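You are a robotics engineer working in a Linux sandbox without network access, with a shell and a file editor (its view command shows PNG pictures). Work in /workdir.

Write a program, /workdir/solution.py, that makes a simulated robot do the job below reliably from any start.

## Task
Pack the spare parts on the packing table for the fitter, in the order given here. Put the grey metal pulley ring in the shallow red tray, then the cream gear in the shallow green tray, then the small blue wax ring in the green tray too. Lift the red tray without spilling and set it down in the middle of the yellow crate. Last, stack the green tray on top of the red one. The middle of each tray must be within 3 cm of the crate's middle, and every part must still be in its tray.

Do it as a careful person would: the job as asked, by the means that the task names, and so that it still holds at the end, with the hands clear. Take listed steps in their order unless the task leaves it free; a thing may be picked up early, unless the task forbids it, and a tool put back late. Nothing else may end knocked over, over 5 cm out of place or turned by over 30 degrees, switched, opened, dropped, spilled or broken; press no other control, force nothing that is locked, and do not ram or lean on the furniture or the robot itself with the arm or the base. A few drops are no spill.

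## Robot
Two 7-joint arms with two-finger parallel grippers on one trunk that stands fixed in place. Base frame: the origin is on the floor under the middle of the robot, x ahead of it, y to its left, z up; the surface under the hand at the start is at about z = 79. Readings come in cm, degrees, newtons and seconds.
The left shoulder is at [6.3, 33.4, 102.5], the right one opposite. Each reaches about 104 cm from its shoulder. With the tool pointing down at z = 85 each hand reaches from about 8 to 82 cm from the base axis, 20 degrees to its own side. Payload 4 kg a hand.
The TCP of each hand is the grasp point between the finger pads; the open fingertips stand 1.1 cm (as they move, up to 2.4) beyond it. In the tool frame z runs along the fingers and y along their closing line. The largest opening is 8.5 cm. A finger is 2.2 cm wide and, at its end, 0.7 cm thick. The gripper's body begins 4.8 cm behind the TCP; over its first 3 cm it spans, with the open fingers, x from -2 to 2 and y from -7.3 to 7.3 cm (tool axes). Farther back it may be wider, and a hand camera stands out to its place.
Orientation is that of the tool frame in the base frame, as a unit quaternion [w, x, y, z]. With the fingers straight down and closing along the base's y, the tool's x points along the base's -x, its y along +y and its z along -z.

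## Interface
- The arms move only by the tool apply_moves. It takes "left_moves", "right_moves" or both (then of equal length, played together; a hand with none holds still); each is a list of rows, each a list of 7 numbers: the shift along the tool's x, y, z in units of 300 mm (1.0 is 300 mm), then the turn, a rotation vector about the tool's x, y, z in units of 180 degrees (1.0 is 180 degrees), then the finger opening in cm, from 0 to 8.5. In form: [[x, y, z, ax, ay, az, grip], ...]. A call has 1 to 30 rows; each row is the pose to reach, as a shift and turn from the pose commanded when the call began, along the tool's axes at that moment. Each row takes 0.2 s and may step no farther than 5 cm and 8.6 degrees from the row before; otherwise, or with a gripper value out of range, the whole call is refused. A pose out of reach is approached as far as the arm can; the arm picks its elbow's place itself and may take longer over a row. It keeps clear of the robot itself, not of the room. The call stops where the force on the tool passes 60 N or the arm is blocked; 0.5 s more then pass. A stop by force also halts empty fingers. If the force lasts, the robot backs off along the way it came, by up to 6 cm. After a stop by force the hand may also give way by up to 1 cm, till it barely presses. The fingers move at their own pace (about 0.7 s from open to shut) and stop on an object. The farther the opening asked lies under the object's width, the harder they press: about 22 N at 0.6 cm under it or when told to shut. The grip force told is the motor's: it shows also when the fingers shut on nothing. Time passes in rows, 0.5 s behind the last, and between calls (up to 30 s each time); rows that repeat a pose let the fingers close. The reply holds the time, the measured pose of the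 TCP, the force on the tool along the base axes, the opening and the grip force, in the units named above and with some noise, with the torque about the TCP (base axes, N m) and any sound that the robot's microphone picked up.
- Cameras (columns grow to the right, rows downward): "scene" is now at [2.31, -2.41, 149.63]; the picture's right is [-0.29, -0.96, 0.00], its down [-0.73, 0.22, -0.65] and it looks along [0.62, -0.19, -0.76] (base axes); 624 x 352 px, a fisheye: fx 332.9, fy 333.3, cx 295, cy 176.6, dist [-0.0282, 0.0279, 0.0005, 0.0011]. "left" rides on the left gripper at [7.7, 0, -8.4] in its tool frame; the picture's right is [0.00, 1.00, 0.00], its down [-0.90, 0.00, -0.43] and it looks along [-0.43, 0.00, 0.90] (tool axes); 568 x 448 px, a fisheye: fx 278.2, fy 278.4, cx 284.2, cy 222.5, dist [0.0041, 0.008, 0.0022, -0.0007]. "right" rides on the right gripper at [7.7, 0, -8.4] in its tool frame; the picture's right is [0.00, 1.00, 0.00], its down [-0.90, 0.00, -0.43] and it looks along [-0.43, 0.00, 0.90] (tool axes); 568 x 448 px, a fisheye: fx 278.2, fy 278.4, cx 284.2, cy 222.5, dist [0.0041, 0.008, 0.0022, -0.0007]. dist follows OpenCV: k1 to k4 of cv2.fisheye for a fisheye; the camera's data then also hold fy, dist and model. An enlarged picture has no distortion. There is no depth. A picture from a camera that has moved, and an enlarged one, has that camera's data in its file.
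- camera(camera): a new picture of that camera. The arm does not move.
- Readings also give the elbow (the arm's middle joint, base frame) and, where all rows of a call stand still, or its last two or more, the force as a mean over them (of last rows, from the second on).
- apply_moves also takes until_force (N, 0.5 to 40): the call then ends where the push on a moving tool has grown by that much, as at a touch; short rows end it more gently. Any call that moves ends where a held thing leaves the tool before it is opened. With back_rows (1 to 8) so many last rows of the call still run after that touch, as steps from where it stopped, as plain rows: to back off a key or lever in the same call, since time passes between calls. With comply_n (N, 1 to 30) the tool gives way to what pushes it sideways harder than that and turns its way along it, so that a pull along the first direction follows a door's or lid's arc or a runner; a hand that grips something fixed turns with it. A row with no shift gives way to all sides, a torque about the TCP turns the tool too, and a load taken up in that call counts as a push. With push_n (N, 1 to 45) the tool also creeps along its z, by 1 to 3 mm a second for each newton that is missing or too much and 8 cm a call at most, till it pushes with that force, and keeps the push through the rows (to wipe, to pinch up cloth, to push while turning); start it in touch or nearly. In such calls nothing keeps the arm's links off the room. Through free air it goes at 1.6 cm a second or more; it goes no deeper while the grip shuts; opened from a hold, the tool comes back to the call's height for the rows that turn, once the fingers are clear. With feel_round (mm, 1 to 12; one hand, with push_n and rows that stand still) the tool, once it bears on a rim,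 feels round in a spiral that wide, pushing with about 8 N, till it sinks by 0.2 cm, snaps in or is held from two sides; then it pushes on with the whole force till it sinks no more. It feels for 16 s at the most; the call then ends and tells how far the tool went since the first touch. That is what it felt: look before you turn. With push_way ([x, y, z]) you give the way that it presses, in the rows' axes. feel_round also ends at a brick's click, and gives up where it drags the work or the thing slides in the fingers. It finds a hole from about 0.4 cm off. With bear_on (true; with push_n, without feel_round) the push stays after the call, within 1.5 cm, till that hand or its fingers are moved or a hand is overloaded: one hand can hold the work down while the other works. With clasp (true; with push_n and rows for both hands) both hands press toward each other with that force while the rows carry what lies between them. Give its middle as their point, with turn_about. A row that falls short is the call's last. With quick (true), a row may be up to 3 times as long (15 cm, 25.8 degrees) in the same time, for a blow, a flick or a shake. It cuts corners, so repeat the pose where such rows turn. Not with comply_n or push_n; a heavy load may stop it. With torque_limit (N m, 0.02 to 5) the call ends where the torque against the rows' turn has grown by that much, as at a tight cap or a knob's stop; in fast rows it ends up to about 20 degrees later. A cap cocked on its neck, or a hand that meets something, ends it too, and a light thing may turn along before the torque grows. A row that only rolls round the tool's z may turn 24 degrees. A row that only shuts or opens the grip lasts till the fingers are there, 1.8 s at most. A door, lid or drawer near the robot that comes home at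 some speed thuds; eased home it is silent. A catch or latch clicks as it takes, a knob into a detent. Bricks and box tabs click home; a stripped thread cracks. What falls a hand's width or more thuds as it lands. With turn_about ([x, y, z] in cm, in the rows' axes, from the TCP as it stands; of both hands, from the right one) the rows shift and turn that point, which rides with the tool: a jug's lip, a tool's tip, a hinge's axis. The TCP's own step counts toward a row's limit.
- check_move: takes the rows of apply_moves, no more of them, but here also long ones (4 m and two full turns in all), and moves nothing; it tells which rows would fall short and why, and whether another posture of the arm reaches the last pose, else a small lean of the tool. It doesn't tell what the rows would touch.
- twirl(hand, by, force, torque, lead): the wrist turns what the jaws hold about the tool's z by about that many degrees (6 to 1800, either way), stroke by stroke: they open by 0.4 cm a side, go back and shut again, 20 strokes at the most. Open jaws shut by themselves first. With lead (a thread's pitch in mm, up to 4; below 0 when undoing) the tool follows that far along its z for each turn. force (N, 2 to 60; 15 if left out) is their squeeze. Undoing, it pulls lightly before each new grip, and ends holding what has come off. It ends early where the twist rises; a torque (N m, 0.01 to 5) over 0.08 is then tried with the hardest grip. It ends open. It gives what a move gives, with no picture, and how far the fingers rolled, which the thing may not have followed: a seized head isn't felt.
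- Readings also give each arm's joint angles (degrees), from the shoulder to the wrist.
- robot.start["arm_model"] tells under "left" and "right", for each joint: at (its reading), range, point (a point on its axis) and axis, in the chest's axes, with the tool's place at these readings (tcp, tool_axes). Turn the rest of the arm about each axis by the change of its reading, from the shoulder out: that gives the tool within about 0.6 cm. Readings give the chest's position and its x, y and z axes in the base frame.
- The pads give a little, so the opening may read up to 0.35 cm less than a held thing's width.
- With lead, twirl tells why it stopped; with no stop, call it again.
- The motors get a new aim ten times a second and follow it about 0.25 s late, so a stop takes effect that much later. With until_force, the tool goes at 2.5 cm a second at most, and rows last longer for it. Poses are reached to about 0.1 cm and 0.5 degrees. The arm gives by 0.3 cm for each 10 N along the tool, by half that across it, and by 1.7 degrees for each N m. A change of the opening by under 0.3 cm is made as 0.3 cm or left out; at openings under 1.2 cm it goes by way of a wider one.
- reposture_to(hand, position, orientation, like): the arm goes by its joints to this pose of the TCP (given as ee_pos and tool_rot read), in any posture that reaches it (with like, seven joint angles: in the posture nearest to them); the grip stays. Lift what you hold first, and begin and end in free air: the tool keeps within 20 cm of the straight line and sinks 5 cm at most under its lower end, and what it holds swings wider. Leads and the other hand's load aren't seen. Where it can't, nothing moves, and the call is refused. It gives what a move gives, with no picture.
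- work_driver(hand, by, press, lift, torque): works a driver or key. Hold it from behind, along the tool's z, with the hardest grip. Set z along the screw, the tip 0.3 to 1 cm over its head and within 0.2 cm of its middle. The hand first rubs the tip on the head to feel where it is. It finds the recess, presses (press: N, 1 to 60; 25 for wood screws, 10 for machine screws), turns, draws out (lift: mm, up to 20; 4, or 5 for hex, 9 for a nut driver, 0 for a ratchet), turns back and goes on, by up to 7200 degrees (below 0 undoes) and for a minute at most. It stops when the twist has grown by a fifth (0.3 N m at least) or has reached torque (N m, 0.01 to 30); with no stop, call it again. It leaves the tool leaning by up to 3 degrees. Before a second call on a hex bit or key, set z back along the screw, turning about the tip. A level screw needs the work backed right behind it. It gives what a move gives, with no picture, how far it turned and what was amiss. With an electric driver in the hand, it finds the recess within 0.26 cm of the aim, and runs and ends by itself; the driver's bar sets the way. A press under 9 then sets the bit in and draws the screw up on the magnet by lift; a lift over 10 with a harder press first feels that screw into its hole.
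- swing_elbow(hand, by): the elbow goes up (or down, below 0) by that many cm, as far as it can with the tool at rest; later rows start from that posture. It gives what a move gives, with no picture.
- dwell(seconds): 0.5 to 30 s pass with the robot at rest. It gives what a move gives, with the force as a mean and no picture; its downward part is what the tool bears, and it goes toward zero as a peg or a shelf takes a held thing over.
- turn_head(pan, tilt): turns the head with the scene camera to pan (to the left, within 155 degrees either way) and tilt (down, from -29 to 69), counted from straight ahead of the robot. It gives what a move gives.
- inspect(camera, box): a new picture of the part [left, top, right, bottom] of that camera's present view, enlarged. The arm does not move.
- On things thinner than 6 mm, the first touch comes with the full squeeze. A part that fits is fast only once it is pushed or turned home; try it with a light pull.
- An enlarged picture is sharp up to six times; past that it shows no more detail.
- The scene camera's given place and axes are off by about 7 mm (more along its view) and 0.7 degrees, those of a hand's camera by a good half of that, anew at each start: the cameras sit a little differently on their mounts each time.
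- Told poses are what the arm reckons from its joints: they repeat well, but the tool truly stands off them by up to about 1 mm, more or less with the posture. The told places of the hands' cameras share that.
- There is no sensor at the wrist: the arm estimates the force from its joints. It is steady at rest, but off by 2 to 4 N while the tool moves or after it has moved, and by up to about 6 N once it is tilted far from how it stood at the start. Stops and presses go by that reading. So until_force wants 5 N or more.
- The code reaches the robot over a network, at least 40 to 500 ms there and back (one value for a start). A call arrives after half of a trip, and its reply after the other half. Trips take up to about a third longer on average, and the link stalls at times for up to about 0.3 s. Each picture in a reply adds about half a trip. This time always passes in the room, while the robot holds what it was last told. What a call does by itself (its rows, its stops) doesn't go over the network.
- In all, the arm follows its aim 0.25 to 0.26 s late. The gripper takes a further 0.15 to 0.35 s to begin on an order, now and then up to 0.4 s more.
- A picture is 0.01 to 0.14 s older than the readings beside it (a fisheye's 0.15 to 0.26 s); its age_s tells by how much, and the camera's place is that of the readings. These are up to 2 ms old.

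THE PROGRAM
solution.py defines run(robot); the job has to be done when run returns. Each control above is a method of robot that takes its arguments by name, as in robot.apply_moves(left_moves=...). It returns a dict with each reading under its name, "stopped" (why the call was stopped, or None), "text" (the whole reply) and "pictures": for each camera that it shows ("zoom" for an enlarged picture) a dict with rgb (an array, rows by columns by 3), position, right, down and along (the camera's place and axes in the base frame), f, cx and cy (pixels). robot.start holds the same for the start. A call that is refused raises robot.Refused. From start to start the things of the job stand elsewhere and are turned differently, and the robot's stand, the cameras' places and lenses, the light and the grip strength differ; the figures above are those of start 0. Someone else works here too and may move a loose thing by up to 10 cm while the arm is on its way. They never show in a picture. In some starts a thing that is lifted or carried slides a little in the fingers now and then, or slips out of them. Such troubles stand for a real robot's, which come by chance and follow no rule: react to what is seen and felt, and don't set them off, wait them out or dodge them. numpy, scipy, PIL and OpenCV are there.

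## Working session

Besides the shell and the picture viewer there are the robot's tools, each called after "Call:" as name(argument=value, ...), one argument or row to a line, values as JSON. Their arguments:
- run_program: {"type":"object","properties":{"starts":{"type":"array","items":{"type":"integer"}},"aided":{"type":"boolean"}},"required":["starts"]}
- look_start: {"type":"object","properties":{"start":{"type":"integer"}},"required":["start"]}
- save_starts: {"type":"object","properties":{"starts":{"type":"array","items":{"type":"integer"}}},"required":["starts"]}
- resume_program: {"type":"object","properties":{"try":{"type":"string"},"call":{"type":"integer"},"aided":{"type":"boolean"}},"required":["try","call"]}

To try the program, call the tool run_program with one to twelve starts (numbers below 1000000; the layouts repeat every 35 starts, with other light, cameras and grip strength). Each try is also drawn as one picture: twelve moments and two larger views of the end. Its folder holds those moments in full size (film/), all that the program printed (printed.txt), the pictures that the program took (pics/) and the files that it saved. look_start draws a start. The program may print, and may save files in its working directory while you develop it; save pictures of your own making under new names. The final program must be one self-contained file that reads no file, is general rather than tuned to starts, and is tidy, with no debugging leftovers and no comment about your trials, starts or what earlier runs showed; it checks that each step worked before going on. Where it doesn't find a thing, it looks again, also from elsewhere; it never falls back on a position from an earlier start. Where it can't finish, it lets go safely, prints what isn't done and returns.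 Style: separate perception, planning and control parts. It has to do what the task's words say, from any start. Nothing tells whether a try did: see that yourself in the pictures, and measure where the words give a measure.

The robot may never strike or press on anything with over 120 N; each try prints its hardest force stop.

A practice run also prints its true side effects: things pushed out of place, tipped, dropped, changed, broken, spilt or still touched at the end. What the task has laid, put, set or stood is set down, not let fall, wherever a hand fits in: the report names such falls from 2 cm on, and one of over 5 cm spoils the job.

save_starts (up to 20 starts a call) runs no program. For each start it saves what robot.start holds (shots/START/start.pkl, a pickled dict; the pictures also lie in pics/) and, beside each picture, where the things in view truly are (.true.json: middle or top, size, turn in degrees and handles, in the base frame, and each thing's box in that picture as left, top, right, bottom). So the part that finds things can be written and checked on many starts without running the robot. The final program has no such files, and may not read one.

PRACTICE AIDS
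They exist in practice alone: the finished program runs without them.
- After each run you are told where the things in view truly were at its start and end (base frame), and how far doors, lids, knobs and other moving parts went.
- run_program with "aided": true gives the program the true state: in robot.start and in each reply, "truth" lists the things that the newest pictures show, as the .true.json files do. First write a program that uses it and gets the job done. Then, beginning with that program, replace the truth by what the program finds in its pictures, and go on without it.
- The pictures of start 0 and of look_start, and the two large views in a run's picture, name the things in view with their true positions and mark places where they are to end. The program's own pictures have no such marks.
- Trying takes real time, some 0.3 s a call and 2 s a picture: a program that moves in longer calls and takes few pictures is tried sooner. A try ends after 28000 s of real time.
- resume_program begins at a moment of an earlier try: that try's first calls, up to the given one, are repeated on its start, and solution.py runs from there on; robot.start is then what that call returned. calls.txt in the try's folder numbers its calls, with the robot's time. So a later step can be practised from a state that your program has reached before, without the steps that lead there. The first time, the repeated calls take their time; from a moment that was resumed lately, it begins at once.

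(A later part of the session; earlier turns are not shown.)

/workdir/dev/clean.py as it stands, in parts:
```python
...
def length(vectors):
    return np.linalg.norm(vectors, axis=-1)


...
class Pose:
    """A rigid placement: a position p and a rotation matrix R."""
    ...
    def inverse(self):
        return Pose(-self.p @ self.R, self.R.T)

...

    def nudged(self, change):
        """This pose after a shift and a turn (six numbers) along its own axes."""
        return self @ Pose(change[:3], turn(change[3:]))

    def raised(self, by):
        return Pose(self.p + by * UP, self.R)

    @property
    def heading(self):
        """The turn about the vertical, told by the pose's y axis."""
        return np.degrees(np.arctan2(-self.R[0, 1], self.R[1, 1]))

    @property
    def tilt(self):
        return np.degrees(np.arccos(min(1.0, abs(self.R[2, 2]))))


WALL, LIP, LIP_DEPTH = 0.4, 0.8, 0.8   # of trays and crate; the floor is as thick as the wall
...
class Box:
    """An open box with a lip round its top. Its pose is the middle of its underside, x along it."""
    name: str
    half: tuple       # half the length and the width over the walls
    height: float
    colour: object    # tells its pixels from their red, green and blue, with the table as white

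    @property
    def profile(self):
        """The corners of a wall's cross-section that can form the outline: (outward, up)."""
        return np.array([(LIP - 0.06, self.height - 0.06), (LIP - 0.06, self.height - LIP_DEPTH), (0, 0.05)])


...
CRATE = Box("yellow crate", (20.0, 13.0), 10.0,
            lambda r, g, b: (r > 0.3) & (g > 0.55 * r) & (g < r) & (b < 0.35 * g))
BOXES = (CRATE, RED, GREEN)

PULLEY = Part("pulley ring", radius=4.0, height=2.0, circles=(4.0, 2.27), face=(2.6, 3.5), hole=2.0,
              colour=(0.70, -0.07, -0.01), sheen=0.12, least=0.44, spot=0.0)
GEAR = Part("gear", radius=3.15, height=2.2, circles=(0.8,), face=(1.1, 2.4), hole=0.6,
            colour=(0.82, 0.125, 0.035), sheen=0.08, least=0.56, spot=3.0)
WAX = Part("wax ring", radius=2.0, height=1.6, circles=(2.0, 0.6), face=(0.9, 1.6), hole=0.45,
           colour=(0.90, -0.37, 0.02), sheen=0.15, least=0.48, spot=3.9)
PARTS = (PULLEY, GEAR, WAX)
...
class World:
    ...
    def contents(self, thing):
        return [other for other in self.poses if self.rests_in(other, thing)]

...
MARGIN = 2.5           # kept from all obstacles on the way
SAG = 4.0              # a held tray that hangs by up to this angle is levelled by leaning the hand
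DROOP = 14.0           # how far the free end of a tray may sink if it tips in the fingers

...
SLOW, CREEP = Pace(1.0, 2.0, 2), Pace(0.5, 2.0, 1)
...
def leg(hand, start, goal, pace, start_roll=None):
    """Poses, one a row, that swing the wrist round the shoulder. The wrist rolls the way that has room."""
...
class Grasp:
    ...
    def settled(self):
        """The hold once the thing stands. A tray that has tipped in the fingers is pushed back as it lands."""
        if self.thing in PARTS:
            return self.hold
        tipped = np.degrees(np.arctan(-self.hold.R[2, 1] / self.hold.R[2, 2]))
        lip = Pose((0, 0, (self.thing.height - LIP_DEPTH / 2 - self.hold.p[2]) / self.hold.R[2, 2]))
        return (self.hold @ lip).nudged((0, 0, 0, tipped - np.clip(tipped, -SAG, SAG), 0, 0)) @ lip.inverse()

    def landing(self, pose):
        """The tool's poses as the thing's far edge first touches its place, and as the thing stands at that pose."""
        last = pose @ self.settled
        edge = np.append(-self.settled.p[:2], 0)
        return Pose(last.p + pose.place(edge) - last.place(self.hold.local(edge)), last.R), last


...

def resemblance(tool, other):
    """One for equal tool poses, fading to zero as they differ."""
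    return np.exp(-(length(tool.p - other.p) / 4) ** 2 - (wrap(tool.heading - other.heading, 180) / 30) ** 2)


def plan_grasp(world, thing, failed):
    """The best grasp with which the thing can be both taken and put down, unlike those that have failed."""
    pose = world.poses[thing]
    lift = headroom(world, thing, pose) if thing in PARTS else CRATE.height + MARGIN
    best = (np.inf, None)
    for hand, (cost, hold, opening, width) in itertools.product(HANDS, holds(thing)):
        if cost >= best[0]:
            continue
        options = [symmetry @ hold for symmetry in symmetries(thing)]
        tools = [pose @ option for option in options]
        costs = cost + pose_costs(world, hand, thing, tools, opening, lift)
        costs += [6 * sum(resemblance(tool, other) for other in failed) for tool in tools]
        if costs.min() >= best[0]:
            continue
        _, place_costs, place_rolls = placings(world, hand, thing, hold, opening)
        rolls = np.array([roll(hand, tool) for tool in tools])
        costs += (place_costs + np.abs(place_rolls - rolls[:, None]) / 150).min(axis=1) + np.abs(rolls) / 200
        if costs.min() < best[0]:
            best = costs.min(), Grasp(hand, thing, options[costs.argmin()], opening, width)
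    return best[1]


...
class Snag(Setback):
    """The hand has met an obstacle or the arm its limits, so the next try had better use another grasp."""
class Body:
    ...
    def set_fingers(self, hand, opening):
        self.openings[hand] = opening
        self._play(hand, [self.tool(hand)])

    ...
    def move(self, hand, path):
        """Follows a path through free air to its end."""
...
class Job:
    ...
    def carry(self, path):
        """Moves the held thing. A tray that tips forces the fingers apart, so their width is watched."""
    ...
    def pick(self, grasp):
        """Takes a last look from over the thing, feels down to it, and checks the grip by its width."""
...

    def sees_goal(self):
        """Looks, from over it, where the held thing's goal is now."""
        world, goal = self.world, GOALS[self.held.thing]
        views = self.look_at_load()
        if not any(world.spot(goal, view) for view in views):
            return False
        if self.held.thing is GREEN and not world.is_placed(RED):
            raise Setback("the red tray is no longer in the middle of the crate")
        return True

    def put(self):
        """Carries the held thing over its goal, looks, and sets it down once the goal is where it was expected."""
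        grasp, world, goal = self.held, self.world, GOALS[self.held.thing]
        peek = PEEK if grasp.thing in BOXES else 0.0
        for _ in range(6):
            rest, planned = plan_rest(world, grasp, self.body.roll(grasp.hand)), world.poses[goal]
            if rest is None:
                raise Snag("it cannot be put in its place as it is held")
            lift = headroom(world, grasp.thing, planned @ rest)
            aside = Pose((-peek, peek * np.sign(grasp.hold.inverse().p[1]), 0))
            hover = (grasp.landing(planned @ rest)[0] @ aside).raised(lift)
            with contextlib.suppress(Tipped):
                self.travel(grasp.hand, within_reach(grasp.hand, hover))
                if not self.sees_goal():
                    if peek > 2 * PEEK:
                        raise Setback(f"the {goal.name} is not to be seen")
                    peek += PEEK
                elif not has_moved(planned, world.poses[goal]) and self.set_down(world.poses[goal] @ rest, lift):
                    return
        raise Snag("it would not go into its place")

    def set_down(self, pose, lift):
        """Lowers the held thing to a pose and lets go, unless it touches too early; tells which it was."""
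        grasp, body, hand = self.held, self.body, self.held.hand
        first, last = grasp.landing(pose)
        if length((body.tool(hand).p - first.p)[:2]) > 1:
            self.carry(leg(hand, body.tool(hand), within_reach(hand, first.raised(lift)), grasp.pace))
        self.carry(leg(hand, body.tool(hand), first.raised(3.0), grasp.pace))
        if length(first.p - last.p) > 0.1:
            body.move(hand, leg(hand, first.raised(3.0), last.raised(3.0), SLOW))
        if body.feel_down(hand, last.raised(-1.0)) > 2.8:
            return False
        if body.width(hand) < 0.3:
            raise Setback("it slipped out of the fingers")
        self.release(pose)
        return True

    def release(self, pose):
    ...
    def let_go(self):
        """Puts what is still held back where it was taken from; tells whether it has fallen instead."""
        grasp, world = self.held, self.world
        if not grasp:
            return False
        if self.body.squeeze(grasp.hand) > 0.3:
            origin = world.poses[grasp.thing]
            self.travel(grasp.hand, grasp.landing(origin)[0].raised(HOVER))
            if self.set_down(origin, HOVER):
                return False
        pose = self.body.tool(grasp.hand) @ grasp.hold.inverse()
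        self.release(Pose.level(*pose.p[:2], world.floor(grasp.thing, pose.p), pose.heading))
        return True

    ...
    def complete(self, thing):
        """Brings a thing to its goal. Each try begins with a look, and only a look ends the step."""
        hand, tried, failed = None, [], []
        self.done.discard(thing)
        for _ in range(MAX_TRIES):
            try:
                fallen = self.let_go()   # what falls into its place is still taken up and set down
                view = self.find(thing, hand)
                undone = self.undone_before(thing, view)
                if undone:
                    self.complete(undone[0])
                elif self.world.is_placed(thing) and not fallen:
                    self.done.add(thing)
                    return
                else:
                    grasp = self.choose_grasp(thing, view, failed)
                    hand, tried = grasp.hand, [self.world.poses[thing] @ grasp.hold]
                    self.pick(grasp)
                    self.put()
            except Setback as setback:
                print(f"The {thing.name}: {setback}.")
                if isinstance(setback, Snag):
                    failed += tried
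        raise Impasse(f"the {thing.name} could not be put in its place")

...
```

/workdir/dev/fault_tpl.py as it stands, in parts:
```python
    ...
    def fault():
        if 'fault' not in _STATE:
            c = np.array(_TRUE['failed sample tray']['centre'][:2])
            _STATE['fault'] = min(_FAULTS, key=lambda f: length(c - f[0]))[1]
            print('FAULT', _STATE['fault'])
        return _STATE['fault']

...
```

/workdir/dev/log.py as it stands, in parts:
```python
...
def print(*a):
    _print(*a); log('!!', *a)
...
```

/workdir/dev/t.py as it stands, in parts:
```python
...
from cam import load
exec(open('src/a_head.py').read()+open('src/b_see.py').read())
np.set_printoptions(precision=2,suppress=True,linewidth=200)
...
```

```bash
cd /workdir; sed -n '/plan red tray/,$p' runs/022_start202/dev.txt | grep -v "sight " | cut -c1-230 | head -40; for r in 011_start1 014_start1 014_start32 016_start30 017_start100; do echo == $r; grep -h "HELD.*tilt [1-9][0-9]" -B2 runs/$r/dev.txt | grep -v "sight " | cut -c1-200 | head -8; done
```

```text
     plan red tray: left at [61.75 64.86 82.3 ] h180 tilt0 open 3.0 room 5.9 clutter 6559 cpu 0.0
#66 t140.6 L rows 10 -> [61.75 64.9  87.25] h180 tilt0 roll -29 (model -30) w 2.96 gf 0 F [0.2, -0.5, 2.7]   q [-31  54  -3  52   3  74  29] 
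#67 camera {'camera': 'left'}
     spot red tray by left: [61.72 54.67 79.  ] h89.8 tilt0.0 ERR [0.02 0.07 0.05] yaw -0.2 truetilt 0  cpu 0.0
#68 t143.7 L rows 11 G -> [61.84 64.88 82.26] h180 tilt0 roll -29 (model -30) w 2.96 gf 0 F [-0.7, -0.2, 2.6]   q [-31  57  -3  56   3  67  29] 
#69 t145.1 L rows 1 -> [61.84 64.85 82.32] h180 tilt0 roll -29 (model -30) w 1.16 gf 21 F [0.0, -0.4, 2.7]   q [-31  57  -3  56   3  67  29] 
#70 t147.5 L rows 9 -> [61.88 64.77 95.82] h180 tilt0 roll -29 (model -30) w 1.21 gf 21 F [0.8, 0.3, -1.3]   q [-31  51  -3  43   2  86  29] HELD [-0.17 10.18  1.86] tilt 2
#71 t149.8 L rows 9 -> [64.23 50.34 95.81] h160 tilt0 roll -34 (model -37) w 1.21 gf 21 F [-1.2, -0.3, -1.7]   q [-20  46  -7  54   5  81  34] HELD [-0.12 10.19  1.89] tilt 1
#72 t151.2 L rows 4 -> [64.17 43.15 95.86] h150 tilt1 roll -35 (model -40) w 1.21 gf 20 F [0.2, -0.1, -0.9]   q [-16  43 -12  60   7  77  35] HELD [-0.18 10.16  1.89] tilt 2
#73 t152.2 L rows 2 -> [63.92 40.88 95.8 ] h147 tilt0 roll -36 (model -41) w 1.21 gf 21 F [-0.6, 0.3, -1.7]   q [-14  42 -12  62   8  77  36] HELD [-0.11 10.23  1.88] tilt 2
#74 t153.2 L rows 2 -> [63.54 38.6  95.79] h143 tilt0 roll -37 (model -43) w 1.21 gf 21 F [-0.8, -0.5, -1.8]   q [-12  41 -13  63   8  76  37] HELD [-0.13 10.22  1.93] tilt 1
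#75 t154.2 L rows 2 -> [63.17 36.36 95.75] h140 tilt0 roll -37 (model -43) w 1.21 gf 21 F [-0.1, -0.1, -0.9]   q [-10  40 -14  65   9  75  37] HELD [-0.12 10.17  1.85] tilt 2
#76 t155.2 L rows 2 -> [62.62 34.19 95.81] h137 tilt0 roll -38 (model -45) w 1.21 gf 21 F [0.1, -1.2, -0.1]   q [ -9  40 -15  66  10  75  38] HELD [-0.17 10.18  1.88] tilt 1
#77 t156.2 L rows 2 -> [62.13 32.07 95.79] h133 tilt0 roll -39 (model -46) w 1.21 gf 21 F [-0.4, -0.2, -0.9]   q [ -7  39 -16  68  10  74  39] HELD [-0.02 10.19  1.89] tilt 2
#78 t157.2 L rows 2 -> [61.4  29.87 95.85] h130 tilt0 roll -40 (model -47) w 1.21 gf 21 F [0.1, -0.9, -3.1]   q [ -6  38 -17  69  10  74  40] HELD [-0.1  10.12  1.9 ] tilt 1
#79 t158.2 L rows 2 -> [60.72 27.83 95.76] h127 tilt0 roll -40 (model -48) w 1.21 gf 20 F [0.0, -0.6, -1.6]   q [ -4  38 -17  71  11  72  40] HELD [-0.08 10.2   1.94] tilt 2
#80 t159.3 L rows 2 -> [59.89 25.86 95.76] h124 tilt0 roll -40 (model -49) w 1.21 gf 20 F [0.6, 0.6, -1.2]   q [ -2  37 -18  72  12  73  40] HELD [-0.07 10.15  1.86] tilt 2
#81 t160.3 L rows 2 -> [58.99 23.88 95.84] h120 tilt1 roll -42 (model -50) w 1.21 gf 21 F [1.1, 0.5, -1.5]   q [ -1  36 -19  74  12  72  42] HELD [-0.09 10.23  1.88] tilt 2
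#82 t161.3 L rows 2 -> [58.   21.98 95.74] h117 tilt0 roll -42 (model -51) w 1.21 gf 22 F [0.1, -0.7, -1.7]   q [  0  36 -20  75  12  71  42] HELD [-0.08 10.15  1.9 ] tilt 2
#83 t162.3 L rows 2 -> [56.97 20.07 95.77] h114 tilt0 roll -42 (model -52) w 1.21 gf 21 F [-0.6, -0.2, -1.8]   q [  2  35 -21  76  13  71  42] HELD [-0.12 10.17  1.88] tilt 2
#84 t163.3 L rows 2 -> [55.97 18.4  95.82] h110 tilt0 roll -44 (model -54) w 1.21 gf 20 F [-0.7, -0.7, -1.6]   q [  3  35 -22  77  13  70  44] HELD [-0.11 10.14  1.89] tilt 1
#85 t164.3 L rows 2 -> [54.81 16.64 95.86] h107 tilt0 roll -44 (model -54) w 1.21 gf 21 F [-1.1, 0.3, -1.4]   q [  5  34 -23  79  14  70  44] HELD [-0.13 10.13  1.88] tilt 2
#86 t165.3 L rows 2 -> [53.55 14.97 95.82] h104 tilt0 roll -45 (model -56) w 1.21 gf 22 F [0.6, 0.8, -0.9]   q [  6  34 -24  80  14  70  45] HELD [-0.14 10.2   1.93] tilt 2
#87 t166.3 L rows 2 -> [52.32 13.45 95.74] h100 tilt0 roll -46 (model -57) w 1.21 gf 20 F [0.6, -0.4, -0.8]   q [  7  33 -25  81  14  69  46] HELD [-0.12 10.14  1.91] tilt 1
#88 t167.3 L rows 2 -> [51.01 11.93 95.81] h97 tilt0 roll -46 (model -58) w 1.21 gf 21 F [0.5, 0.0, -1.1]   q [  9  32 -26  83  15  68  46] HELD [-0.1  10.19  1.94] tilt 2
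#89 t168.3 L rows 2 -> [50.16 10.91 95.84] h95 tilt0 roll -47 (model -59) w 1.21 gf 21 F [0.2, 0.0, -1.2]   q [ 10  32 -27  83  15  68  47] HELD [-0.12 10.17  2.  ] tilt 2
#90 t169.3 L rows 2 -> [49.57 10.48 95.82] h94 tilt0 roll -46 (model -59) w 1.21 gf 21 F [-0.3, -0.5, -2.0]   q [ 10  32 -27  84  15  68  46] HELD [-0.08 10.19  1.89] tilt 2
#91 camera {'camera': 'left'}
#92 camera {'camera': 'scene'}
     in hand red tray: shift [-0.1  -0.04 -0.26] turn [2.14 0.78 0.13] tilt 2.4 ERR [0.09 0.03 0.32] yaw -0.4 truetilt 2 scores [(0.9, [10, 1, 3, 15]), (0.99, [1, 13, 0, 23])]
     spot yellow crate by left: NOT SEEN  cpu 0.0
     spot yellow crate by scene: [44.26  5.63 79.  ] h3.6 tilt0.0 ERR [-0.04 -0.07  0.  ] yaw 0.6 truetilt 0  cpu 0.0
#93 t171.0 L rows 2 -> [50.16  9.99 95.76] h94 tilt0 roll -46 (model -59) w 1.21 gf 21 F [-0.9, -0.5, -2.1]   q [ 11  33 -27  83  15  68  46] HELD [-0.17 10.17  1.96] tilt 2
#94 t172.0 L rows 2 -> [51.2   9.06 95.65] h94 tilt1 roll -46 (model -58) w 1.21 gf 20 F [-0.7, -0.4, -1.4]   q [ 12  35 -26  79  16  71  46] HELD [-0.18 10.18  1.89] tilt 1
#95 t173.4 L rows 4 -> [54.39  6.2  95.63] h94 tilt2 roll -46 (model -58) w 1.21 gf 21 F [-0.7, 0.7, -1.7]   q [ 16  41 -26  67  16  77  46] HELD [-0.13 10.14  1.97] tilt 1
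#96 t175.4 L rows 7 -> [54.39  6.17 85.44] h94 tilt3 roll -44 (model -58) w 1.21 gf 21 F [-0.3, 0.3, -1.1]   q [ 16  47 -24  75  18  64  44] HELD [-0.08 10.23  1.89] tilt 1
#97 t177.8 L rows 9 G -> [54.44  6.1  82.75] h94 tilt2 roll -44 (model -58) w 1.21 gf 21 F [-0.5, 0.3, 0.4] STOP  q [ 16  49 -23  77  19  59  44] HELD [-0.14 10.19  1.91] tilt 0
#98 t178.9 L rows 1 -> [54.34  6.16 82.77] h94 tilt2 roll -44 (model -58) w 2.99 gf 0 F [-0.3, 0.2, 2.0]   q [ 17  49 -23  77  19  60  44] 
#99 t182.8 L rows 16 -> [42.66  6.72 99.89] h145 tilt0 roll 6 (model 0) w 2.99 gf 0 F [0.8, -0.3, 1.0]   q [ 25  23 -16  88   7  70  -6] 
#100 camera {'camera': 'left'}
== 011_start1
#95 t230.7 R rows 12 G -> [ 57.33 -48.16  82.33] h-180 tilt0 roll 12 (model 17) w 3.02 gf 0 F [0.2, 0.3, 0.0]   q [-21  44  -8  85   7  51  12] 
#96 t232.3 R rows 1 -> [ 57.32 -48.17  82.32] h-180 tilt0 roll 11 (model 17) w 1.19 gf 23 F [0.1, 0.5, 0.1]   q [-21  44  -8  85   7  51  11] HELD [-0.18 10.22  1.66] tilt 0
#97 t234.2 R rows 5 -> [ 57.26 -48.22  91.34] h-180 tilt0 roll 13 (model 17) w 1.48 gf 24 F [0.7, -0.2, -2.9]   q [-22  37  -9  79   6  64  13] HELD [-0.12  9.31  4.98] tilt 19
#98 t236.2 R rows 5 -> [ 57.53 -47.44  95.81] h-178 tilt0 roll 13 (model 17) w 1.48 gf 24 F [-0.2, -0.6, -2.9]   q [-21  35  -9  75   6  71  13] HELD [-0.13  9.35  5.03] tilt 18
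#99 t238.2 R rows 5 -> [ 59.9  -36.21  95.84] h-156 tilt0 roll 21 (model 28) w 1.48 gf 23 F [-0.1, -1.2, -2.6]   q [-12  36 -15  73   9  72  21] HELD [-0.19  9.44  5.05] tilt 17
#100 t240.1 R rows 5 -> [ 59.67 -23.86  95.85] h-132 tilt0 roll 29 (model 39) w 1.48 gf 24 F [-0.4, -0.4, -1.2]   q [ -2  38 -22  72  14  73  29] HELD [-0.12  9.41  5.12] tilt 17
== 014_start1
#106 t241.7 R rows 11 G -> [ 57.34 -48.22  82.33] h-180 tilt0 roll 9 (model 16) w 3.02 gf 0 F [-0.2, -0.3, -0.2]   q [-23  44 -11  85  10  52   9] 
#107 t243.3 R rows 1 -> [ 57.35 -48.23  82.33] h180 tilt0 roll 8 (model 16) w 1.19 gf 24 F [-0.1, -0.2, 0.1]   q [-23  44 -11  85  10  52   8] 
#108 t246.0 R rows 9 -> [ 57.29 -48.28  95.88] h180 tilt0 roll 10 (model 16) w 1.66 gf 24 F [-1.2, -0.3, -2.5]   q [-24  36 -14  74   8  71  10] HELD [-0.13  7.04  8.57] tilt 40
--
     in hand green tray: shift [-0.02  0.28  0.77] turn [40.43 -0.26  0.24] tilt 40.5 ERR [0.06 0.   0.1 ] yaw 0.4 truetilt 41 scores [(0.92, [10, 11, 6, 9]), (0.88, [8, 14, 3, 2])]
#111 t250.4 R rows 9 -> [ 57.25 -48.2  108.41] h180 tilt0 roll 12 (model 16) w 1.69 gf 24 F [1.2, -1.5, -1.8]   q [-23  32 -14  56   7  92  12] HELD [-0.08  6.52  9.2 ] tilt 45
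#112 t253.1 R rows 9 -> [ 61.86 -33.86 108.39] h-148 tilt2 roll 26 (model 32) w 1.69 gf 24 F [-0.7, -0.7, -3.5]   q [ -9  36 -20  51  13  94  26] HELD [-0.08  6.47  9.19] tilt 43
#113 t254.8 R rows 4 -> [ 62.56 -27.14 108.5 ] h-134 tilt2 roll 32 (model 39) w 1.69 gf 24 F [-0.6, -0.1, -2.2]   q [ -2  38 -22  48  15  95  32] HELD [-0.1   6.48  9.18] tilt 42
== 014_start32
#69 t143.3 L rows 12 G -> [36.91 15.8  82.24] h-180 tilt0 roll 37 (model 30) w 3.03 gf 0 F [0.0, 1.0, 0.0]   q [ 22  27  -9 122   8  32 -37] 
#70 t144.8 L rows 1 -> [36.92 15.81 82.26] h-180 tilt0 roll 38 (model 30) w 1.17 gf 37 F [0.1, 1.4, 0.7]   q [ 23  27  -8 121   8  32 -38] 
#71 t147.4 L rows 9 -> [36.99 15.95 95.86] h-180 tilt0 roll 32 (model 29) w 1.56 gf 38 F [1.4, 0.7, -5.0]   q [ 19  12 -11 110   3  58 -32] HELD [-0.13 -8.74  6.58] tilt 25
--
     in hand red tray: shift [-0.06 -0.28  0.69] turn [-25.73  -0.84  -0.11] tilt 25.6 ERR [0.   0.06 0.06] yaw 0.4 truetilt 25 scores [(0.94, [11, 9, 8, 13]), (0.72, [15, 5, 9, 4])]
#74 t150.7 L rows 9 -> [ 37.28  15.45 104.06] h179 tilt0 roll 30 (model 28) w 1.56 gf 38 F [-0.7, 1.9, -2.0]   q [ 19   8 -11  99   2  73 -30] HELD [-0.1  -8.75  6.56] tilt 26
#75 t153.1 L rows 9 -> [ 43.88   3.76 104.08] h138 tilt2 roll 4 (model -3) w 1.56 gf 38 F [-0.1, 1.4, -3.6]   q [ 26  25 -20  77  10  80  -4] HELD [-0.16 -8.76  6.57] tilt 24
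#76 t154.1 L rows 2 -> [ 44.49   2.04 104.14] h132 tilt2 roll 0 (model -7) w 1.56 gf 38 F [-0.6, 1.6, -2.7]   q [ 28  27 -20  74  12  80   0] HELD [-0.13 -8.63  6.6 ] tilt 23
== 016_start30
#84 t184.4 L rows 12 G -> [30.28 72.32 82.23] h180 tilt0 roll -58 (model -59) w 3.04 gf 0 F [0.8, -0.7, -0.4]   q [-59  36  -1 101   1  43  58] 
#85 t186.0 L rows 1 -> [30.28 72.3  82.23] h180 tilt0 roll -58 (model -59) w 1.18 gf 36 F [0.9, -1.0, -0.1]   q [-59  37  -1 101   1  43  58] 
#86 t188.8 L rows 9 -> [30.32 72.25 95.88] h180 tilt0 roll -58 (model -58) w 1.60 gf 36 F [1.1, -1.3, -3.0]   q [-59  25  -1  91   1  64  58] HELD [0.01 8.45 6.88] tilt 29
--
     in hand red tray: shift [0.06 0.15 0.58] turn [28.71 -0.75  0.09] tilt 28.7 ERR [-0.02  0.1   0.04] yaw -0.1 truetilt 29 scores [(0.81, [11, 10, 3, 13]), (1.0, [0, 15, 0, 27])]
#89 t192.5 L rows 9 -> [ 30.87  71.56 104.87] h179 tilt0 roll -58 (model -58) w 1.60 gf 36 F [-0.5, 0.3, -5.0]   q [-58  21  -1  80   0  79  58] HELD [0.01 8.45 6.89] tilt 29
#90 t194.1 L rows 4 -> [ 34.55  66.06 104.9 ] h178 tilt1 roll -51 (model -52) w 1.60 gf 36 F [0.1, -0.8, -2.9]   q [-52  18  -3  84   1  78  51] HELD [-0.01  8.4   6.88] tilt 28
#91 t195.3 L rows 2 -> [ 35.56  63.99 104.88] h177 tilt1 roll -49 (model -50) w 1.60 gf 36 F [-0.3, -1.3, -3.6]   q [-50  17  -4  86   1  78  49] HELD [0.   8.44 6.86] tilt 28
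== 017_start100
#74 t158.5 L rows 12 G -> [30.3  72.2  82.24] h-180 tilt0 roll -60 (model -58) w 3.04 gf 0 F [1.4, 0.5, 0.1]   q [-56  36   3 102  -2  42  60] 
#75 t159.8 L rows 1 -> [30.29 72.2  82.25] h-180 tilt0 roll -61 (model -58) w 1.16 gf 42 F [1.2, 0.8, 0.6]   q [-57  36   3 101  -3  43  61] 
#76 t162.2 L rows 9 -> [30.29 72.11 95.84] h-180 tilt0 roll -60 (model -58) w 1.56 gf 41 F [1.0, -0.9, -3.4]   q [-56  25   4  91  -2  64  60] HELD [-0.01  8.75  5.99] tilt 25
--
     in hand red tray: shift [0.02 0.14 0.14] turn [24.95 -0.21  0.06] tilt 25.3 ERR [0.01 0.01 0.04] yaw 0.1 truetilt 25 scores [(0.85, [10, 8, 3, 13]), (1.0, [0, 14, 1, 26])]
#79 t165.5 L rows 9 -> [ 31.89  70.17 103.36] h179 tilt0 roll -57 (model -56) w 1.56 gf 42 F [1.2, 0.0, -3.3]   q [-53  21   3  83  -1  76  57] HELD [0.02 8.75 5.99] tilt 25
#80 t166.6 L rows 2 -> [ 33.28  67.99 103.34] h178 tilt0 roll -54 (model -53) w 1.56 gf 42 F [1.6, 0.8, -3.4]   q [-50  19   2  85   0  76  54] HELD [0.   8.82 5.91] tilt 25
#81 t167.6 L rows 2 -> [ 34.46  65.84 103.33] h178 tilt1 roll -53 (model -52) w 1.56 gf 42 F [-0.5, -0.3, -2.1]   q [-49  18   1  87  -1  75  53] HELD [-0.01  8.8   6.  ] tilt 25
```

```bash
cd /workdir; cat dev/fault_tpl.py; python3 - <<'E'
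import glob,re,numpy as np,collections
fl=collections.Counter(); gf=[]
for f in sorted(glob.glob('runs/01[4-9]*/dev.txt')+glob.glob('runs/02*/dev.txt')):
    L=open(f).read().split('\n'); last={}
    for i,l in enumerate(L):
        m=re.match(r'\s+spot (red|green) tray by \w+: \[([^\]]*)\]',l)
        if m: last[m[1]]=np.array(m[2].split(),float)
        m=re.match(r'\s+plan (red|green) tray: \w+ at \[([^\]]*)\]',l)
        if m and m[1] in last:
            d=np.linalg.norm((np.array(m[2].split(),float)-last[m[1]])[:2]); k='flank' if d<8.5 else 'end'; fl[m[1],k]+=1
            if k=='flank': print(f,m[1])
    g=[int(x) for x in re.findall(r'w 1\.[12]\d gf (\d+)',' '.join(L))]
    if g: gf.append((int(np.median(g)),f.split('/')[1]))
print(fl); print(sorted(gf))
E
cat shots/27/pics/000_scene.true.json | head -60
```

```text
# ======================= development fault injection =======================
_FAULTS = __FAULTS__


def _inject():
    move, pick, put = Body.move, Job.pick, Job.put
    fired = []
    things = dict(pulley=PULLEY, gear=GEAR, wax=WAX, red=RED, green=GREEN, crate=CRATE)

    def fault():
        if 'fault' not in _STATE:
            c = np.array(_TRUE['failed sample tray']['centre'][:2])
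            _STATE['fault'] = min(_FAULTS, key=lambda f: length(c - f[0]))[1]
            print('FAULT', _STATE['fault'])
        return _STATE['fault']

    def move2(self, hand, path):
        job = _STATE['job']
        for i, (kind, name, arg) in enumerate(fault()):
            if kind == 'drop' and i not in fired and job.held and job.held.thing is things[name]:
                origin = job.world.poses[things[name]] @ job.held.hold
                for k, pose in enumerate(path):
                    if pose.p[2] > origin.p[2] + 5 and length((pose.p - origin.p)[:2]) >= arg:
                        fired.append(i)
                        move(self, hand, path[:k + 1])
                        self.set_fingers(hand, job.held.opening); self.set_fingers(hand, job.held.opening); self.set_fingers(hand, 0.0)
                        raise Setback('INJECTED drop')
        return move(self, hand, path)

    def shift(job, thing, arg):
        old = job.world.poses[thing]
        job.world.update(thing, Pose.level(old.p[0] + arg[0], old.p[1] + arg[1], old.p[2], old.heading + arg[2]))
        print('INJECTED move of', thing.name)

    def pick2(self, grasp):
        for i, (kind, name, arg) in enumerate(fault()):
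            if kind == 'move' and i not in fired and grasp.thing is things[name]:
                fired.append(i); shift(self, things[name], arg)
        return pick(self, grasp)

    def put2(self):
        for i, (kind, name, arg) in enumerate(fault()):
            if kind == 'goal' and i not in fired and self.held.thing is things[name]:
                fired.append(i); shift(self, GOALS[things[name]], arg)
        return put(self)
    Body.move, Job.pick, Job.put = move2, pick2, put2


_inject()
Counter({('red', 'end'): 50, ('green', 'end'): 50})
[(21, '016_start33'), (21, '022_start202'), (22, '014_start18'), (22, '014_start19'), (22, '016_start34'), (22, '017_start110'), (22, '018_start34'), (22, '020_start34'), (24, '014_start1'), (26, '017_start107'), (26, '017_start111'), (27, '016_start29'), (27, '020_start29'), (28, '017_start102'), (29, '016_start28'), (29, '019_start28'), (30, '016_start14'), (30, '016_start24'), (30, '017_start106'), (30, '018_start24'), (30, '020_start24'), (31, '016_start21'), (31, '016_start27'), (31, '017_start105'), (31, '018_start21'), (31, '019_start21'), (31, '020_start21'), (32, '014_start12'), (33, '014_start5'), (33, '017_start108'), (34, '016_start23'), (34, '017_start103'), (34, '018_start23'), (35, '016_start22'), (35, '018_start22'), (36, '016_start30'), (37, '014_start16'), (37, '014_start20'), (38, '014_start32'), (39, '014_start10'), (39, '014_start15'), (39, '017_start109'), (40, '016_start26'), (42, '017_start100'), (42, '017_start101'), (43, '014_start17'), (45, '017_start104')]
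{"time_s": 0.0, "things": [{"name": "bare pulley", "centre": [90.2, 24.2, 80.0], "size": [8.0, 7.6, 2.0], "yaw": 48.0, "tilt": 0, "foot_top_z": [79.0, 81.0], "box": [161, -5, 188, 17]}, {"name": "failed sample tray", "top": [61.7, 54.6, 79.4], "size": [18.4, 12.4], "yaw": -90.0}, {"name": "nylon change gear", "centre": [83.0, -36.5, 80.1], "size": [5.9, 5.9, 2.2], "yaw": 115.0, "tilt": 0, "foot_top_z": [79.0, 81.2], "box": [353, -12, 375, 4]}, {"name": "passed sample tray", "top": [60.3, -49.6, 79.4], "size": [18.4, 12.4], "yaw": -90.0}, {"name": "wax ring", "centre": [34.4, -38.8, 79.8], "size": [3.9, 3.9, 1.6], "yaw": -82.0, "tilt": 0, "foot_top_z": [79.0, 80.6], "box": [416, 114, 433, 131]}, {"name": "failed sample tray", "centre": [61.7, 54.6, 80.7], "size": [21.6, 15.6, 3.5], "yaw": -90.0, "tilt": 0, "foot_top_z": [79.0, 82.5], "box": [41, 60, 110, 122]}, {"name": "steamed yarn crate", "top": [44.3, 5.7, 79.4], "size": [38.4, 24.4], "yaw": -177.0}, {"name": "passed sample tray", "centre": [60.3, -49.6, 80.7], "size": [21.6, 15.6, 3.5], "yaw": -90.0, "tilt": 0, "foot_top_z": [79.0, 82.5], "box": [386, 13, 472, 71]}]}
```

```bash
cd /workdir; python3 - <<'E'
def sub(p,a,b):
    s=open(p).read(); assert s.count(a)==1,(p,a,s.count(a)); open(p,'w').write(s.replace(a,b))
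H,P,J='src/a_head.py','src/d_plan.py','src/f_job.py'
sub(H,'''    height: float
    circles: tuple ''','''    height: float
    weight: float     # in newtons, roughly
    circles: tuple ''')
sub(H,'radius=4.0, height=2.0, circles','radius=4.0, height=2.0, weight=1.3, circles')
sub(H,'radius=3.15, height=2.2, circles','radius=3.15, height=2.2, weight=0.5, circles')
sub(H,'radius=2.0, height=1.6, circles','radius=2.0, height=1.6, weight=0.2, circles')
sub(P,'''DROOP = 14.0 ''','''TRAY_LIFT = CRATE.height + MARGIN
DROOP = 14.0 ''')
sub(P,'''    @property
    def settled(self):''','''    @property
    def tipped(self):
        """The angle by which a tray has turned about the edge that is held."""
        return np.degrees(np.arctan(-self.hold.R[2, 1] / self.hold.R[2, 2]))

    @property
    def settled(self):''')
sub(P,'''        tipped = np.degrees(np.arctan(-self.hold.R[2, 1] / self.hold.R[2, 2]))
        lip = Pose((0, 0, (self.thing.height - LIP_DEPTH / 2 - self.hold.p[2]) / self.hold.R[2, 2]))
        return (self.hold @ lip).nudged((0, 0, 0, tipped - np.clip(tipped, -SAG, SAG), 0, 0)) @ lip.inverse()
''','''        back = self.tipped - np.clip(self.tipped, -SAG, SAG)
        lip = Pose((0, 0, (self.thing.height - LIP_DEPTH / 2 - self.hold.p[2]) / self.hold.R[2, 2]))
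        return (self.hold @ lip).nudged((0, 0, 0, back, 0, 0)) @ lip.inverse()
''')
sub(P,'''def resemblance(tool, other):''','''def load_cost(world, thing, tool):
    """How badly what lies in a tray suits a grasp: it pulls harder from afar, and may be in a finger's way."""
    middle, cost = length((world.poses[thing].p - tool.p)[:2]), 0.0
    for part in set(PARTS).intersection(world.contents(thing)):
        lever = length((world.poses[part].p - tool.p)[:2])
        cost += part.weight * (lever - middle) if lever > part.radius + FINGER_ROOM else np.inf
    return max(cost, 0.0)


def resemblance(tool, other):''')
sub(P,'''SAG = 4.0 ''','''FINGER_ROOM = 2.4      # what a finger needs inside a tray's wall
SAG = 4.0 ''')
sub(P,'if thing in PARTS else CRATE.height + MARGIN','if thing in PARTS else TRAY_LIFT')
sub(P,'''        costs += [6 * sum(resemblance(tool, other) for other in failed) for tool in tools]
''','''        costs += [load_cost(world, thing, tool) + 6 * sum(resemblance(tool, other) for other in failed)
                  for tool in tools]
''')
sub(J,'''    def sees_goal(self):''','''    def lift_tray(self):
        """Raises a tray bit by bit, so that it can be put straight back if it tips."""
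        grasp, start = self.held, self.body.tool(self.held.hand)
        for height in np.linspace(0, TRAY_LIFT, 5)[1:]:
            with contextlib.suppress(Tipped):
                self.carry(leg(grasp.hand, self.body.tool(grasp.hand), start.raised(height), grasp.pace))
            if abs(grasp.tipped) > 2 * SAG:
                self.lower(self.world.poses[grasp.thing])
                raise Snag("it tipped as it was lifted")

    def sees_goal(self):''')
sub(J,'''        self.carry(leg(hand, body.tool(hand), first.raised(3.0), grasp.pace))
        if length(first.p - last.p) > 0.1:
            body.move(hand, leg(hand, first.raised(3.0), last.raised(3.0), SLOW))
        if body.feel_down''','''        self.carry(leg(hand, body.tool(hand), first.raised(3.0), grasp.pace))
        return self.lower(pose)

    def lower(self, pose):
        """The last and slow part of setting a thing down, in which a tray that has tipped comes level again."""
        body, hand = self.body, self.held.hand
        last = pose @ self.held.settled
        if body.tool(hand).p[2] > last.p[2] + 3.5:
            body.move(hand, leg(hand, body.tool(hand), last.raised(3.0), SLOW))
        if body.feel_down''')
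sub(J,'''        grasp, body, hand = self.held, self.body, self.held.hand
        first, last = grasp.landing(pose)
''','''        grasp, body, hand = self.held, self.body, self.held.hand
        first = grasp.landing(pose)
''')
sub(J,'(grasp.landing(planned @ rest)[0] @ aside)','(grasp.landing(planned @ rest) @ aside)')
sub(J,'grasp.landing(origin)[0].raised','grasp.landing(origin).raised')
sub(J,'''                    self.pick(grasp)
''','''                    self.pick(grasp)
                    if thing in BOXES:
                        self.lift_tray()
''')
sub(P,'''        """The tool's poses as the thing's far edge first touches its place, and as the thing stands at that pose."""''',
'''        """The tool's pose as the far edge of the thing first touches down, on its way to stand at this pose."""''')
sub(P,'last.R), last\n','last.R)\n')

T='dev/fault_tpl.py'
sub(T,'''        return move(self, hand, path)
''','''            if kind == 'tip' and i not in fired and job.held and job.held.thing is things[name]:
                origin = job.world.poses[things[name]] @ job.held.hold
                height, dist, opening = arg
                for k, pose in enumerate(path):
                    if pose.p[2] > origin.p[2] + height and length((pose.p - origin.p)[:2]) >= dist:
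                        fired.append(i)
                        move(self, hand, path[:k + 1]); print('INJECTED tip')
                        self.set_fingers(hand, opening); self.set_fingers(hand, 0.0)
                        return move(self, hand, path[k:])
        return move(self, hand, path)
''')
sub(T,'''    def put2(self):''','''    holds0 = holds

    def holds2(thing):
        for h in holds0(thing):
            if not (any(k == 'flank' and things[n] is thing for k, n, _ in fault()) and abs(h[1].p[0]) > 5):
                yield h
    globals()['holds'] = holds2

    def put2(self):''')
E
python3 dev/fault.py "{202:[('tip','red',(8,0,1.8)),('tip','green',(5,0,1.8))], 33:[('flank','red',0),('flank','green',0)], 34:[('tip','red',(11,0,2.0)),('tip','green',(11,0,2.0))], 18:[('flank','red',0),('flank','green',0)], 19:[('tip','red',(5,0,1.6)),('tip','red',(5,0,1.6)),('tip','green',(8,15,1.6))], 30:[('flank','red',0),('flank','green',0)]}"; awk 'length>120' dev/clean.py
```

```text
1578 solution.py
```

Call:
run_program(
  starts=[202,33,34,18,19,30],
  aided=true,
)

```text
start 202: the program ran to its end; ended at 210 s after 131 calls; force stops 0; side effects: none; picture: runs/023_start202/film.png
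truly, at the start (base frame, cm): bare pulley middle [90.2, 24.2, 80.0], turned 48.0 degrees; failed sample tray top [61.7, 54.6, 79.4], turned -90.0 degrees; nylon change gear middle [83.0, -36.5, 80.1], turned 115.0 degrees; passed sample tray top [60.3, -49.6, 79.4], turned -90.0 degrees; wax ring middle [34.4, -38.8, 79.8], turned -82.0 degrees; failed sample tray middle [61.7, 54.6, 80.7], turned -90.0 degrees; steamed yarn crate top [44.3, 5.7, 79.4], turned -177.0 degrees; passed sample tray middle [60.3, -49.6, 80.7], turned -90.0 degrees; steamed yarn crate middle [44.3, 5.7, 84.0], turned -177.0 degrees
truly, at the end (base frame, cm): bare pulley middle [61.6, 55.4, 80.4], turned 93.0 degrees; failed sample tray top [61.6, 55.7, 79.4], turned -92.0 degrees; nylon change gear middle [60.4, -52.7, 80.5], turned 88.0 degrees; passed sample tray top [60.3, -49.6, 79.4], turned -90.0 degrees; wax ring middle [60.3, -45.6, 80.2], turned -112.0 degrees; failed sample tray middle [61.6, 55.7, 80.7], turned -92.0 degrees; steamed yarn crate top [44.3, 5.7, 79.4], turned -177.0 degrees; passed sample tray middle [60.3, -49.6, 80.7], turned -90.0 degrees; steamed yarn crate middle [44.3, 5.7, 84.0], turned -177.0 degrees; rust yarn ball middle [87.9, 8.5, 83.9]
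FAULT [('tip', 'red', (8, 0, 1.8)), ('tip', 'green', (5, 0, 1.8))]
INJECTED tip
The red tray: it slipped out of the fingers.
The red tray: the left arm fell short of a pose.
The red tray: the left arm fell short of a pose.
The red tray: the left arm fell short of a pose.
The red tray: the left arm fell short of a pose.
The red tray: the left arm fell short of a pose.
The red tray: the left arm fell short of a pose.
The red tray: the left arm fell short of a pose.
Stopping (Impasse): the red tray could not be put in its place.
While withdrawing: the left arm fell short of a pose.
While withdrawing: the left arm fell short of a pose.
While withdrawing: the left arm fell short of a pose.
Not done: the red tray is not in its place at the yellow crate.
Not done: the green tray is not in its place at the red tray.

start 33: the program ran to its end; ended at 261 s after 149 calls; force stops 0; side effects: none; picture: runs/023_start33/film.png
truly, at the start (base frame, cm): bare pulley middle [66.6, 44.3, 80.0], turned 131.0 degrees; failed sample tray top [47.9, 69.0, 79.4], turned -90.0 degrees; nylon change gear middle [42.5, -11.0, 80.1], turned -4.0 degrees; passed sample tray top [40.3, -31.1, 79.4], turned -90.0 degrees; wax ring middle [25.3, -21.5, 79.8], turned 79.0 degrees; failed sample tray middle [47.9, 69.0, 80.7], turned -90.0 degrees; steamed yarn crate top [46.3, 16.4, 79.4], turned 23.0 degrees; passed sample tray middle [40.3, -31.1, 80.7], turned -90.0 degrees; steamed yarn crate middle [46.3, 16.4, 84.0], turned 23.0 degrees; cartridge fuse middle [63.0, 54.9, 79.5], turned -90.0 degrees
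truly, at the end (base frame, cm): bare pulley middle [46.9, 15.1, 80.8], turned 110.0 degrees; failed sample tray top [46.9, 15.2, 79.8], turned -156.0 degrees; nylon change gear middle [49.5, 16.2, 84.4], turned 65.0 degrees; passed sample tray top [46.8, 15.1, 83.3], turned 24.0 degrees; wax ring middle [43.3, 13.5, 84.1], turned -122.0 degrees; failed sample tray middle [46.9, 15.2, 81.1], turned -156.0 degrees; steamed yarn crate top [46.3, 16.4, 79.4], turned 23.0 degrees; passed sample tray middle [46.8, 15.1, 84.6], turned 24.0 degrees; cartridge fuse middle [63.0, 54.9, 79.5], turned -90.0 degrees
FAULT [('flank', 'red', 0), ('flank', 'green', 0)]

start 34: the program ran to its end; ended at 240 s after 131 calls; force stops 0; side effects: failed tray was dropped, not set down; failed sample tray was let fall 11 cm into its place; picture: runs/023_start34/film.png
truly, at the start (base frame, cm): bare pulley middle [75.5, 29.7, 80.0], turned 90.0 degrees; failed sample tray top [36.7, 47.5, 79.4], turned -90.0 degrees; nylon change gear middle [75.9, -39.3, 80.1], turned 166.0 degrees; passed sample tray top [37.2, -43.4, 79.4], turned -90.0 degrees; wax ring middle [30.8, -18.1, 79.8], turned 167.0 degrees; failed sample tray middle [36.7, 47.5, 80.7], turned -90.0 degrees; steamed yarn crate top [53.8, 2.9, 79.4], turned 94.0 degrees; passed sample tray middle [37.2, -43.4, 80.7], turned -90.0 degrees; steamed yarn crate middle [53.8, 2.9, 84.0], turned 94.0 degrees
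truly, at the end (base frame, cm): bare pulley middle [36.7, 46.9, 80.4], turned 107.0 degrees; failed sample tray top [36.7, 45.9, 79.4], turned -89.0 degrees; nylon change gear middle [37.2, -46.4, 80.5], turned 151.0 degrees; passed sample tray top [37.2, -43.4, 79.4], turned -90.0 degrees; wax ring middle [37.2, -39.5, 80.2], turned 137.0 degrees; failed sample tray middle [36.7, 45.9, 80.7], turned -89.0 degrees; steamed yarn crate top [53.8, 2.9, 79.4], turned 94.0 degrees; passed sample tray middle [37.2, -43.4, 80.7], turned -90.0 degrees; steamed yarn crate middle [53.8, 2.9, 84.0], turned 94.0 degrees
FAULT [('tip', 'red', (11, 0, 2.0)), ('tip', 'green', (11, 0, 2.0))]
INJECTED tip
The red tray: a move was refused: row 1 steps farther than a row can; nothing moved.
The pulley ring: the left arm fell short of a pose.
The pulley ring: the left arm fell short of a pose.
The pulley ring: the left arm fell short of a pose.
The pulley ring: the left arm fell short of a pose.
The pulley ring: the left arm fell short of a pose.
The pulley ring: the left arm fell short of a pose.
The pulley ring: the left arm fell short of a pose.
The pulley ring: the left arm fell short of a pose.
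Stopping (Impasse): the pulley ring could not be put in its place.
While withdrawing: the left arm fell short of a pose.
While withdrawing: the left arm fell short of a pose.
While withdrawing: the left arm fell short of a pose.
Not done: the pulley ring is not in its place at the red tray.
Not done: the red tray is not in its place at the yellow crate.
Not done: the green tray is not in its place at the red tray.

start 18: the program ran to its end; ended at 326 s after 161 calls; force stops 0; side effects: none; picture: runs/023_start18/film.png
truly, at the start (base frame, cm): bare pulley middle [85.3, 48.5, 80.0], turned 168.0 degrees; failed sample tray top [47.4, 41.9, 79.4], turned -90.0 degrees; nylon change gear middle [80.8, -18.1, 80.1], turned -35.0 degrees; passed sample tray top [69.8, -45.5, 79.4], turned -90.0 degrees; wax ring middle [37.4, -12.2, 79.8], turned 10.0 degrees; failed sample tray middle [47.4, 41.9, 80.7], turned -90.0 degrees; steamed yarn crate top [58.6, 8.6, 79.4], turned -91.0 degrees; passed sample tray middle [69.8, -45.5, 80.7], turned -90.0 degrees
truly, at the end (base frame, cm): bare pulley middle [60.1, 8.5, 80.8], turned 107.0 degrees; failed sample tray top [60.1, 8.5, 79.8], turned -91.0 degrees; nylon change gear middle [60.2, 5.6, 84.4], turned -80.0 degrees; passed sample tray top [60.2, 8.7, 83.3], turned -90.0 degrees; wax ring middle [60.3, 12.6, 84.1], turned -49.0 degrees; failed sample tray middle [60.1, 8.5, 81.1], turned -91.0 degrees; steamed yarn crate top [58.6, 8.6, 79.4], turned -91.0 degrees; passed sample tray middle [60.2, 8.7, 84.6], turned -90.0 degrees
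FAULT [('flank', 'red', 0), ('flank', 'green', 0)]

start 19: the program ran to its end; ended at 443 s after 297 calls; force stops 0; side effects: none; picture: runs/023_start19/film.png
truly, at the start (base frame, cm): bare pulley middle [82.7, 39.0, 80.0], turned -180.0 degrees; failed sample tray top [49.1, 49.6, 79.4], turned -90.0 degrees; nylon change gear middle [67.0, -33.2, 80.1], turned 149.0 degrees; passed sample tray top [43.8, -40.7, 79.4], turned -90.0 degrees; wax ring middle [30.1, -25.6, 79.8], turned 134.0 degrees; failed sample tray middle [49.1, 49.6, 80.7], turned -90.0 degrees; steamed yarn crate top [50.3, 3.0, 79.4], turned 148.0 degrees; passed sample tray middle [43.8, -40.7, 80.7], turned -90.0 degrees; steamed yarn crate middle [50.3, 3.0, 84.0], turned 148.0 degrees
truly, at the end (base frame, cm): bare pulley middle [49.7, 3.8, 80.8], turned 61.0 degrees; failed sample tray top [49.3, 4.2, 79.8], turned 150.0 degrees; nylon change gear middle [51.2, 2.4, 84.4], turned -167.0 degrees; passed sample tray top [49.2, 4.2, 83.3], turned -30.0 degrees; wax ring middle [45.3, 5.7, 84.1], turned 113.0 degrees; failed sample tray middle [49.3, 4.2, 81.1], turned 150.0 degrees; steamed yarn crate top [49.2, 3.9, 79.4], turned 149.0 degrees; passed sample tray middle [49.2, 4.2, 84.6], turned -30.0 degrees
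FAULT [('tip', 'red', (5, 0, 1.6)), ('tip', 'red', (5, 0, 1.6)), ('tip', 'green', (8, 15, 1.6))]
The wax ring: something has been moved.
INJECTED tip
INJECTED tip
The red tray: it cannot be put in its place as it is held.
INJECTED tip
The green tray: stopped in row 2 (right hand): the arm was blocked (hand on something outside); the commanded pose is now the measured one.

start 30: the program ran to its end; ended at 314 s after 164 calls; force stops 0; side effects: none; picture: runs/023_start30/film.png
truly, at the start (base frame, cm): bare pulley middle [70.7, 31.2, 80.0], turned 59.0 degrees; failed sample tray top [30.3, 62.0, 79.4], turned -90.0 degrees; nylon change gear middle [67.2, -17.4, 80.1], turned 179.0 degrees; passed sample tray top [44.4, -36.9, 79.4], turned -90.0 degrees; wax ring middle [30.3, -31.6, 79.8], turned 150.0 degrees; failed sample tray middle [30.3, 62.0, 80.7], turned -90.0 degrees; steamed yarn crate top [38.7, 24.1, 79.4], turned -108.0 degrees; passed sample tray middle [44.4, -36.9, 80.7], turned -90.0 degrees; steamed yarn crate middle [38.7, 24.1, 84.0], turned -108.0 degrees
truly, at the end (base frame, cm): bare pulley middle [37.3, 24.4, 80.8], turned 84.0 degrees; failed sample tray top [37.3, 24.4, 79.8], turned -108.0 degrees; nylon change gear middle [38.1, 27.4, 84.4], turned -64.0 degrees; passed sample tray top [37.2, 24.5, 83.3], turned 72.0 degrees; wax ring middle [36.1, 20.8, 84.1], turned -115.0 degrees; failed sample tray middle [37.3, 24.4, 81.1], turned -108.0 degrees; steamed yarn crate top [38.7, 24.1, 79.4], turned -108.0 degrees; passed sample tray middle [37.2, 24.5, 84.6], turned 72.0 degrees; steamed yarn crate middle [38.7, 24.1, 84.0], turned -108.0 degrees; cartridge fuse middle [63.0, 46.6,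 79.5], turned -90.0 degrees
FAULT [('flank', 'red', 0), ('flank', 'green', 0)]
The pulley ring: something has been moved.
```

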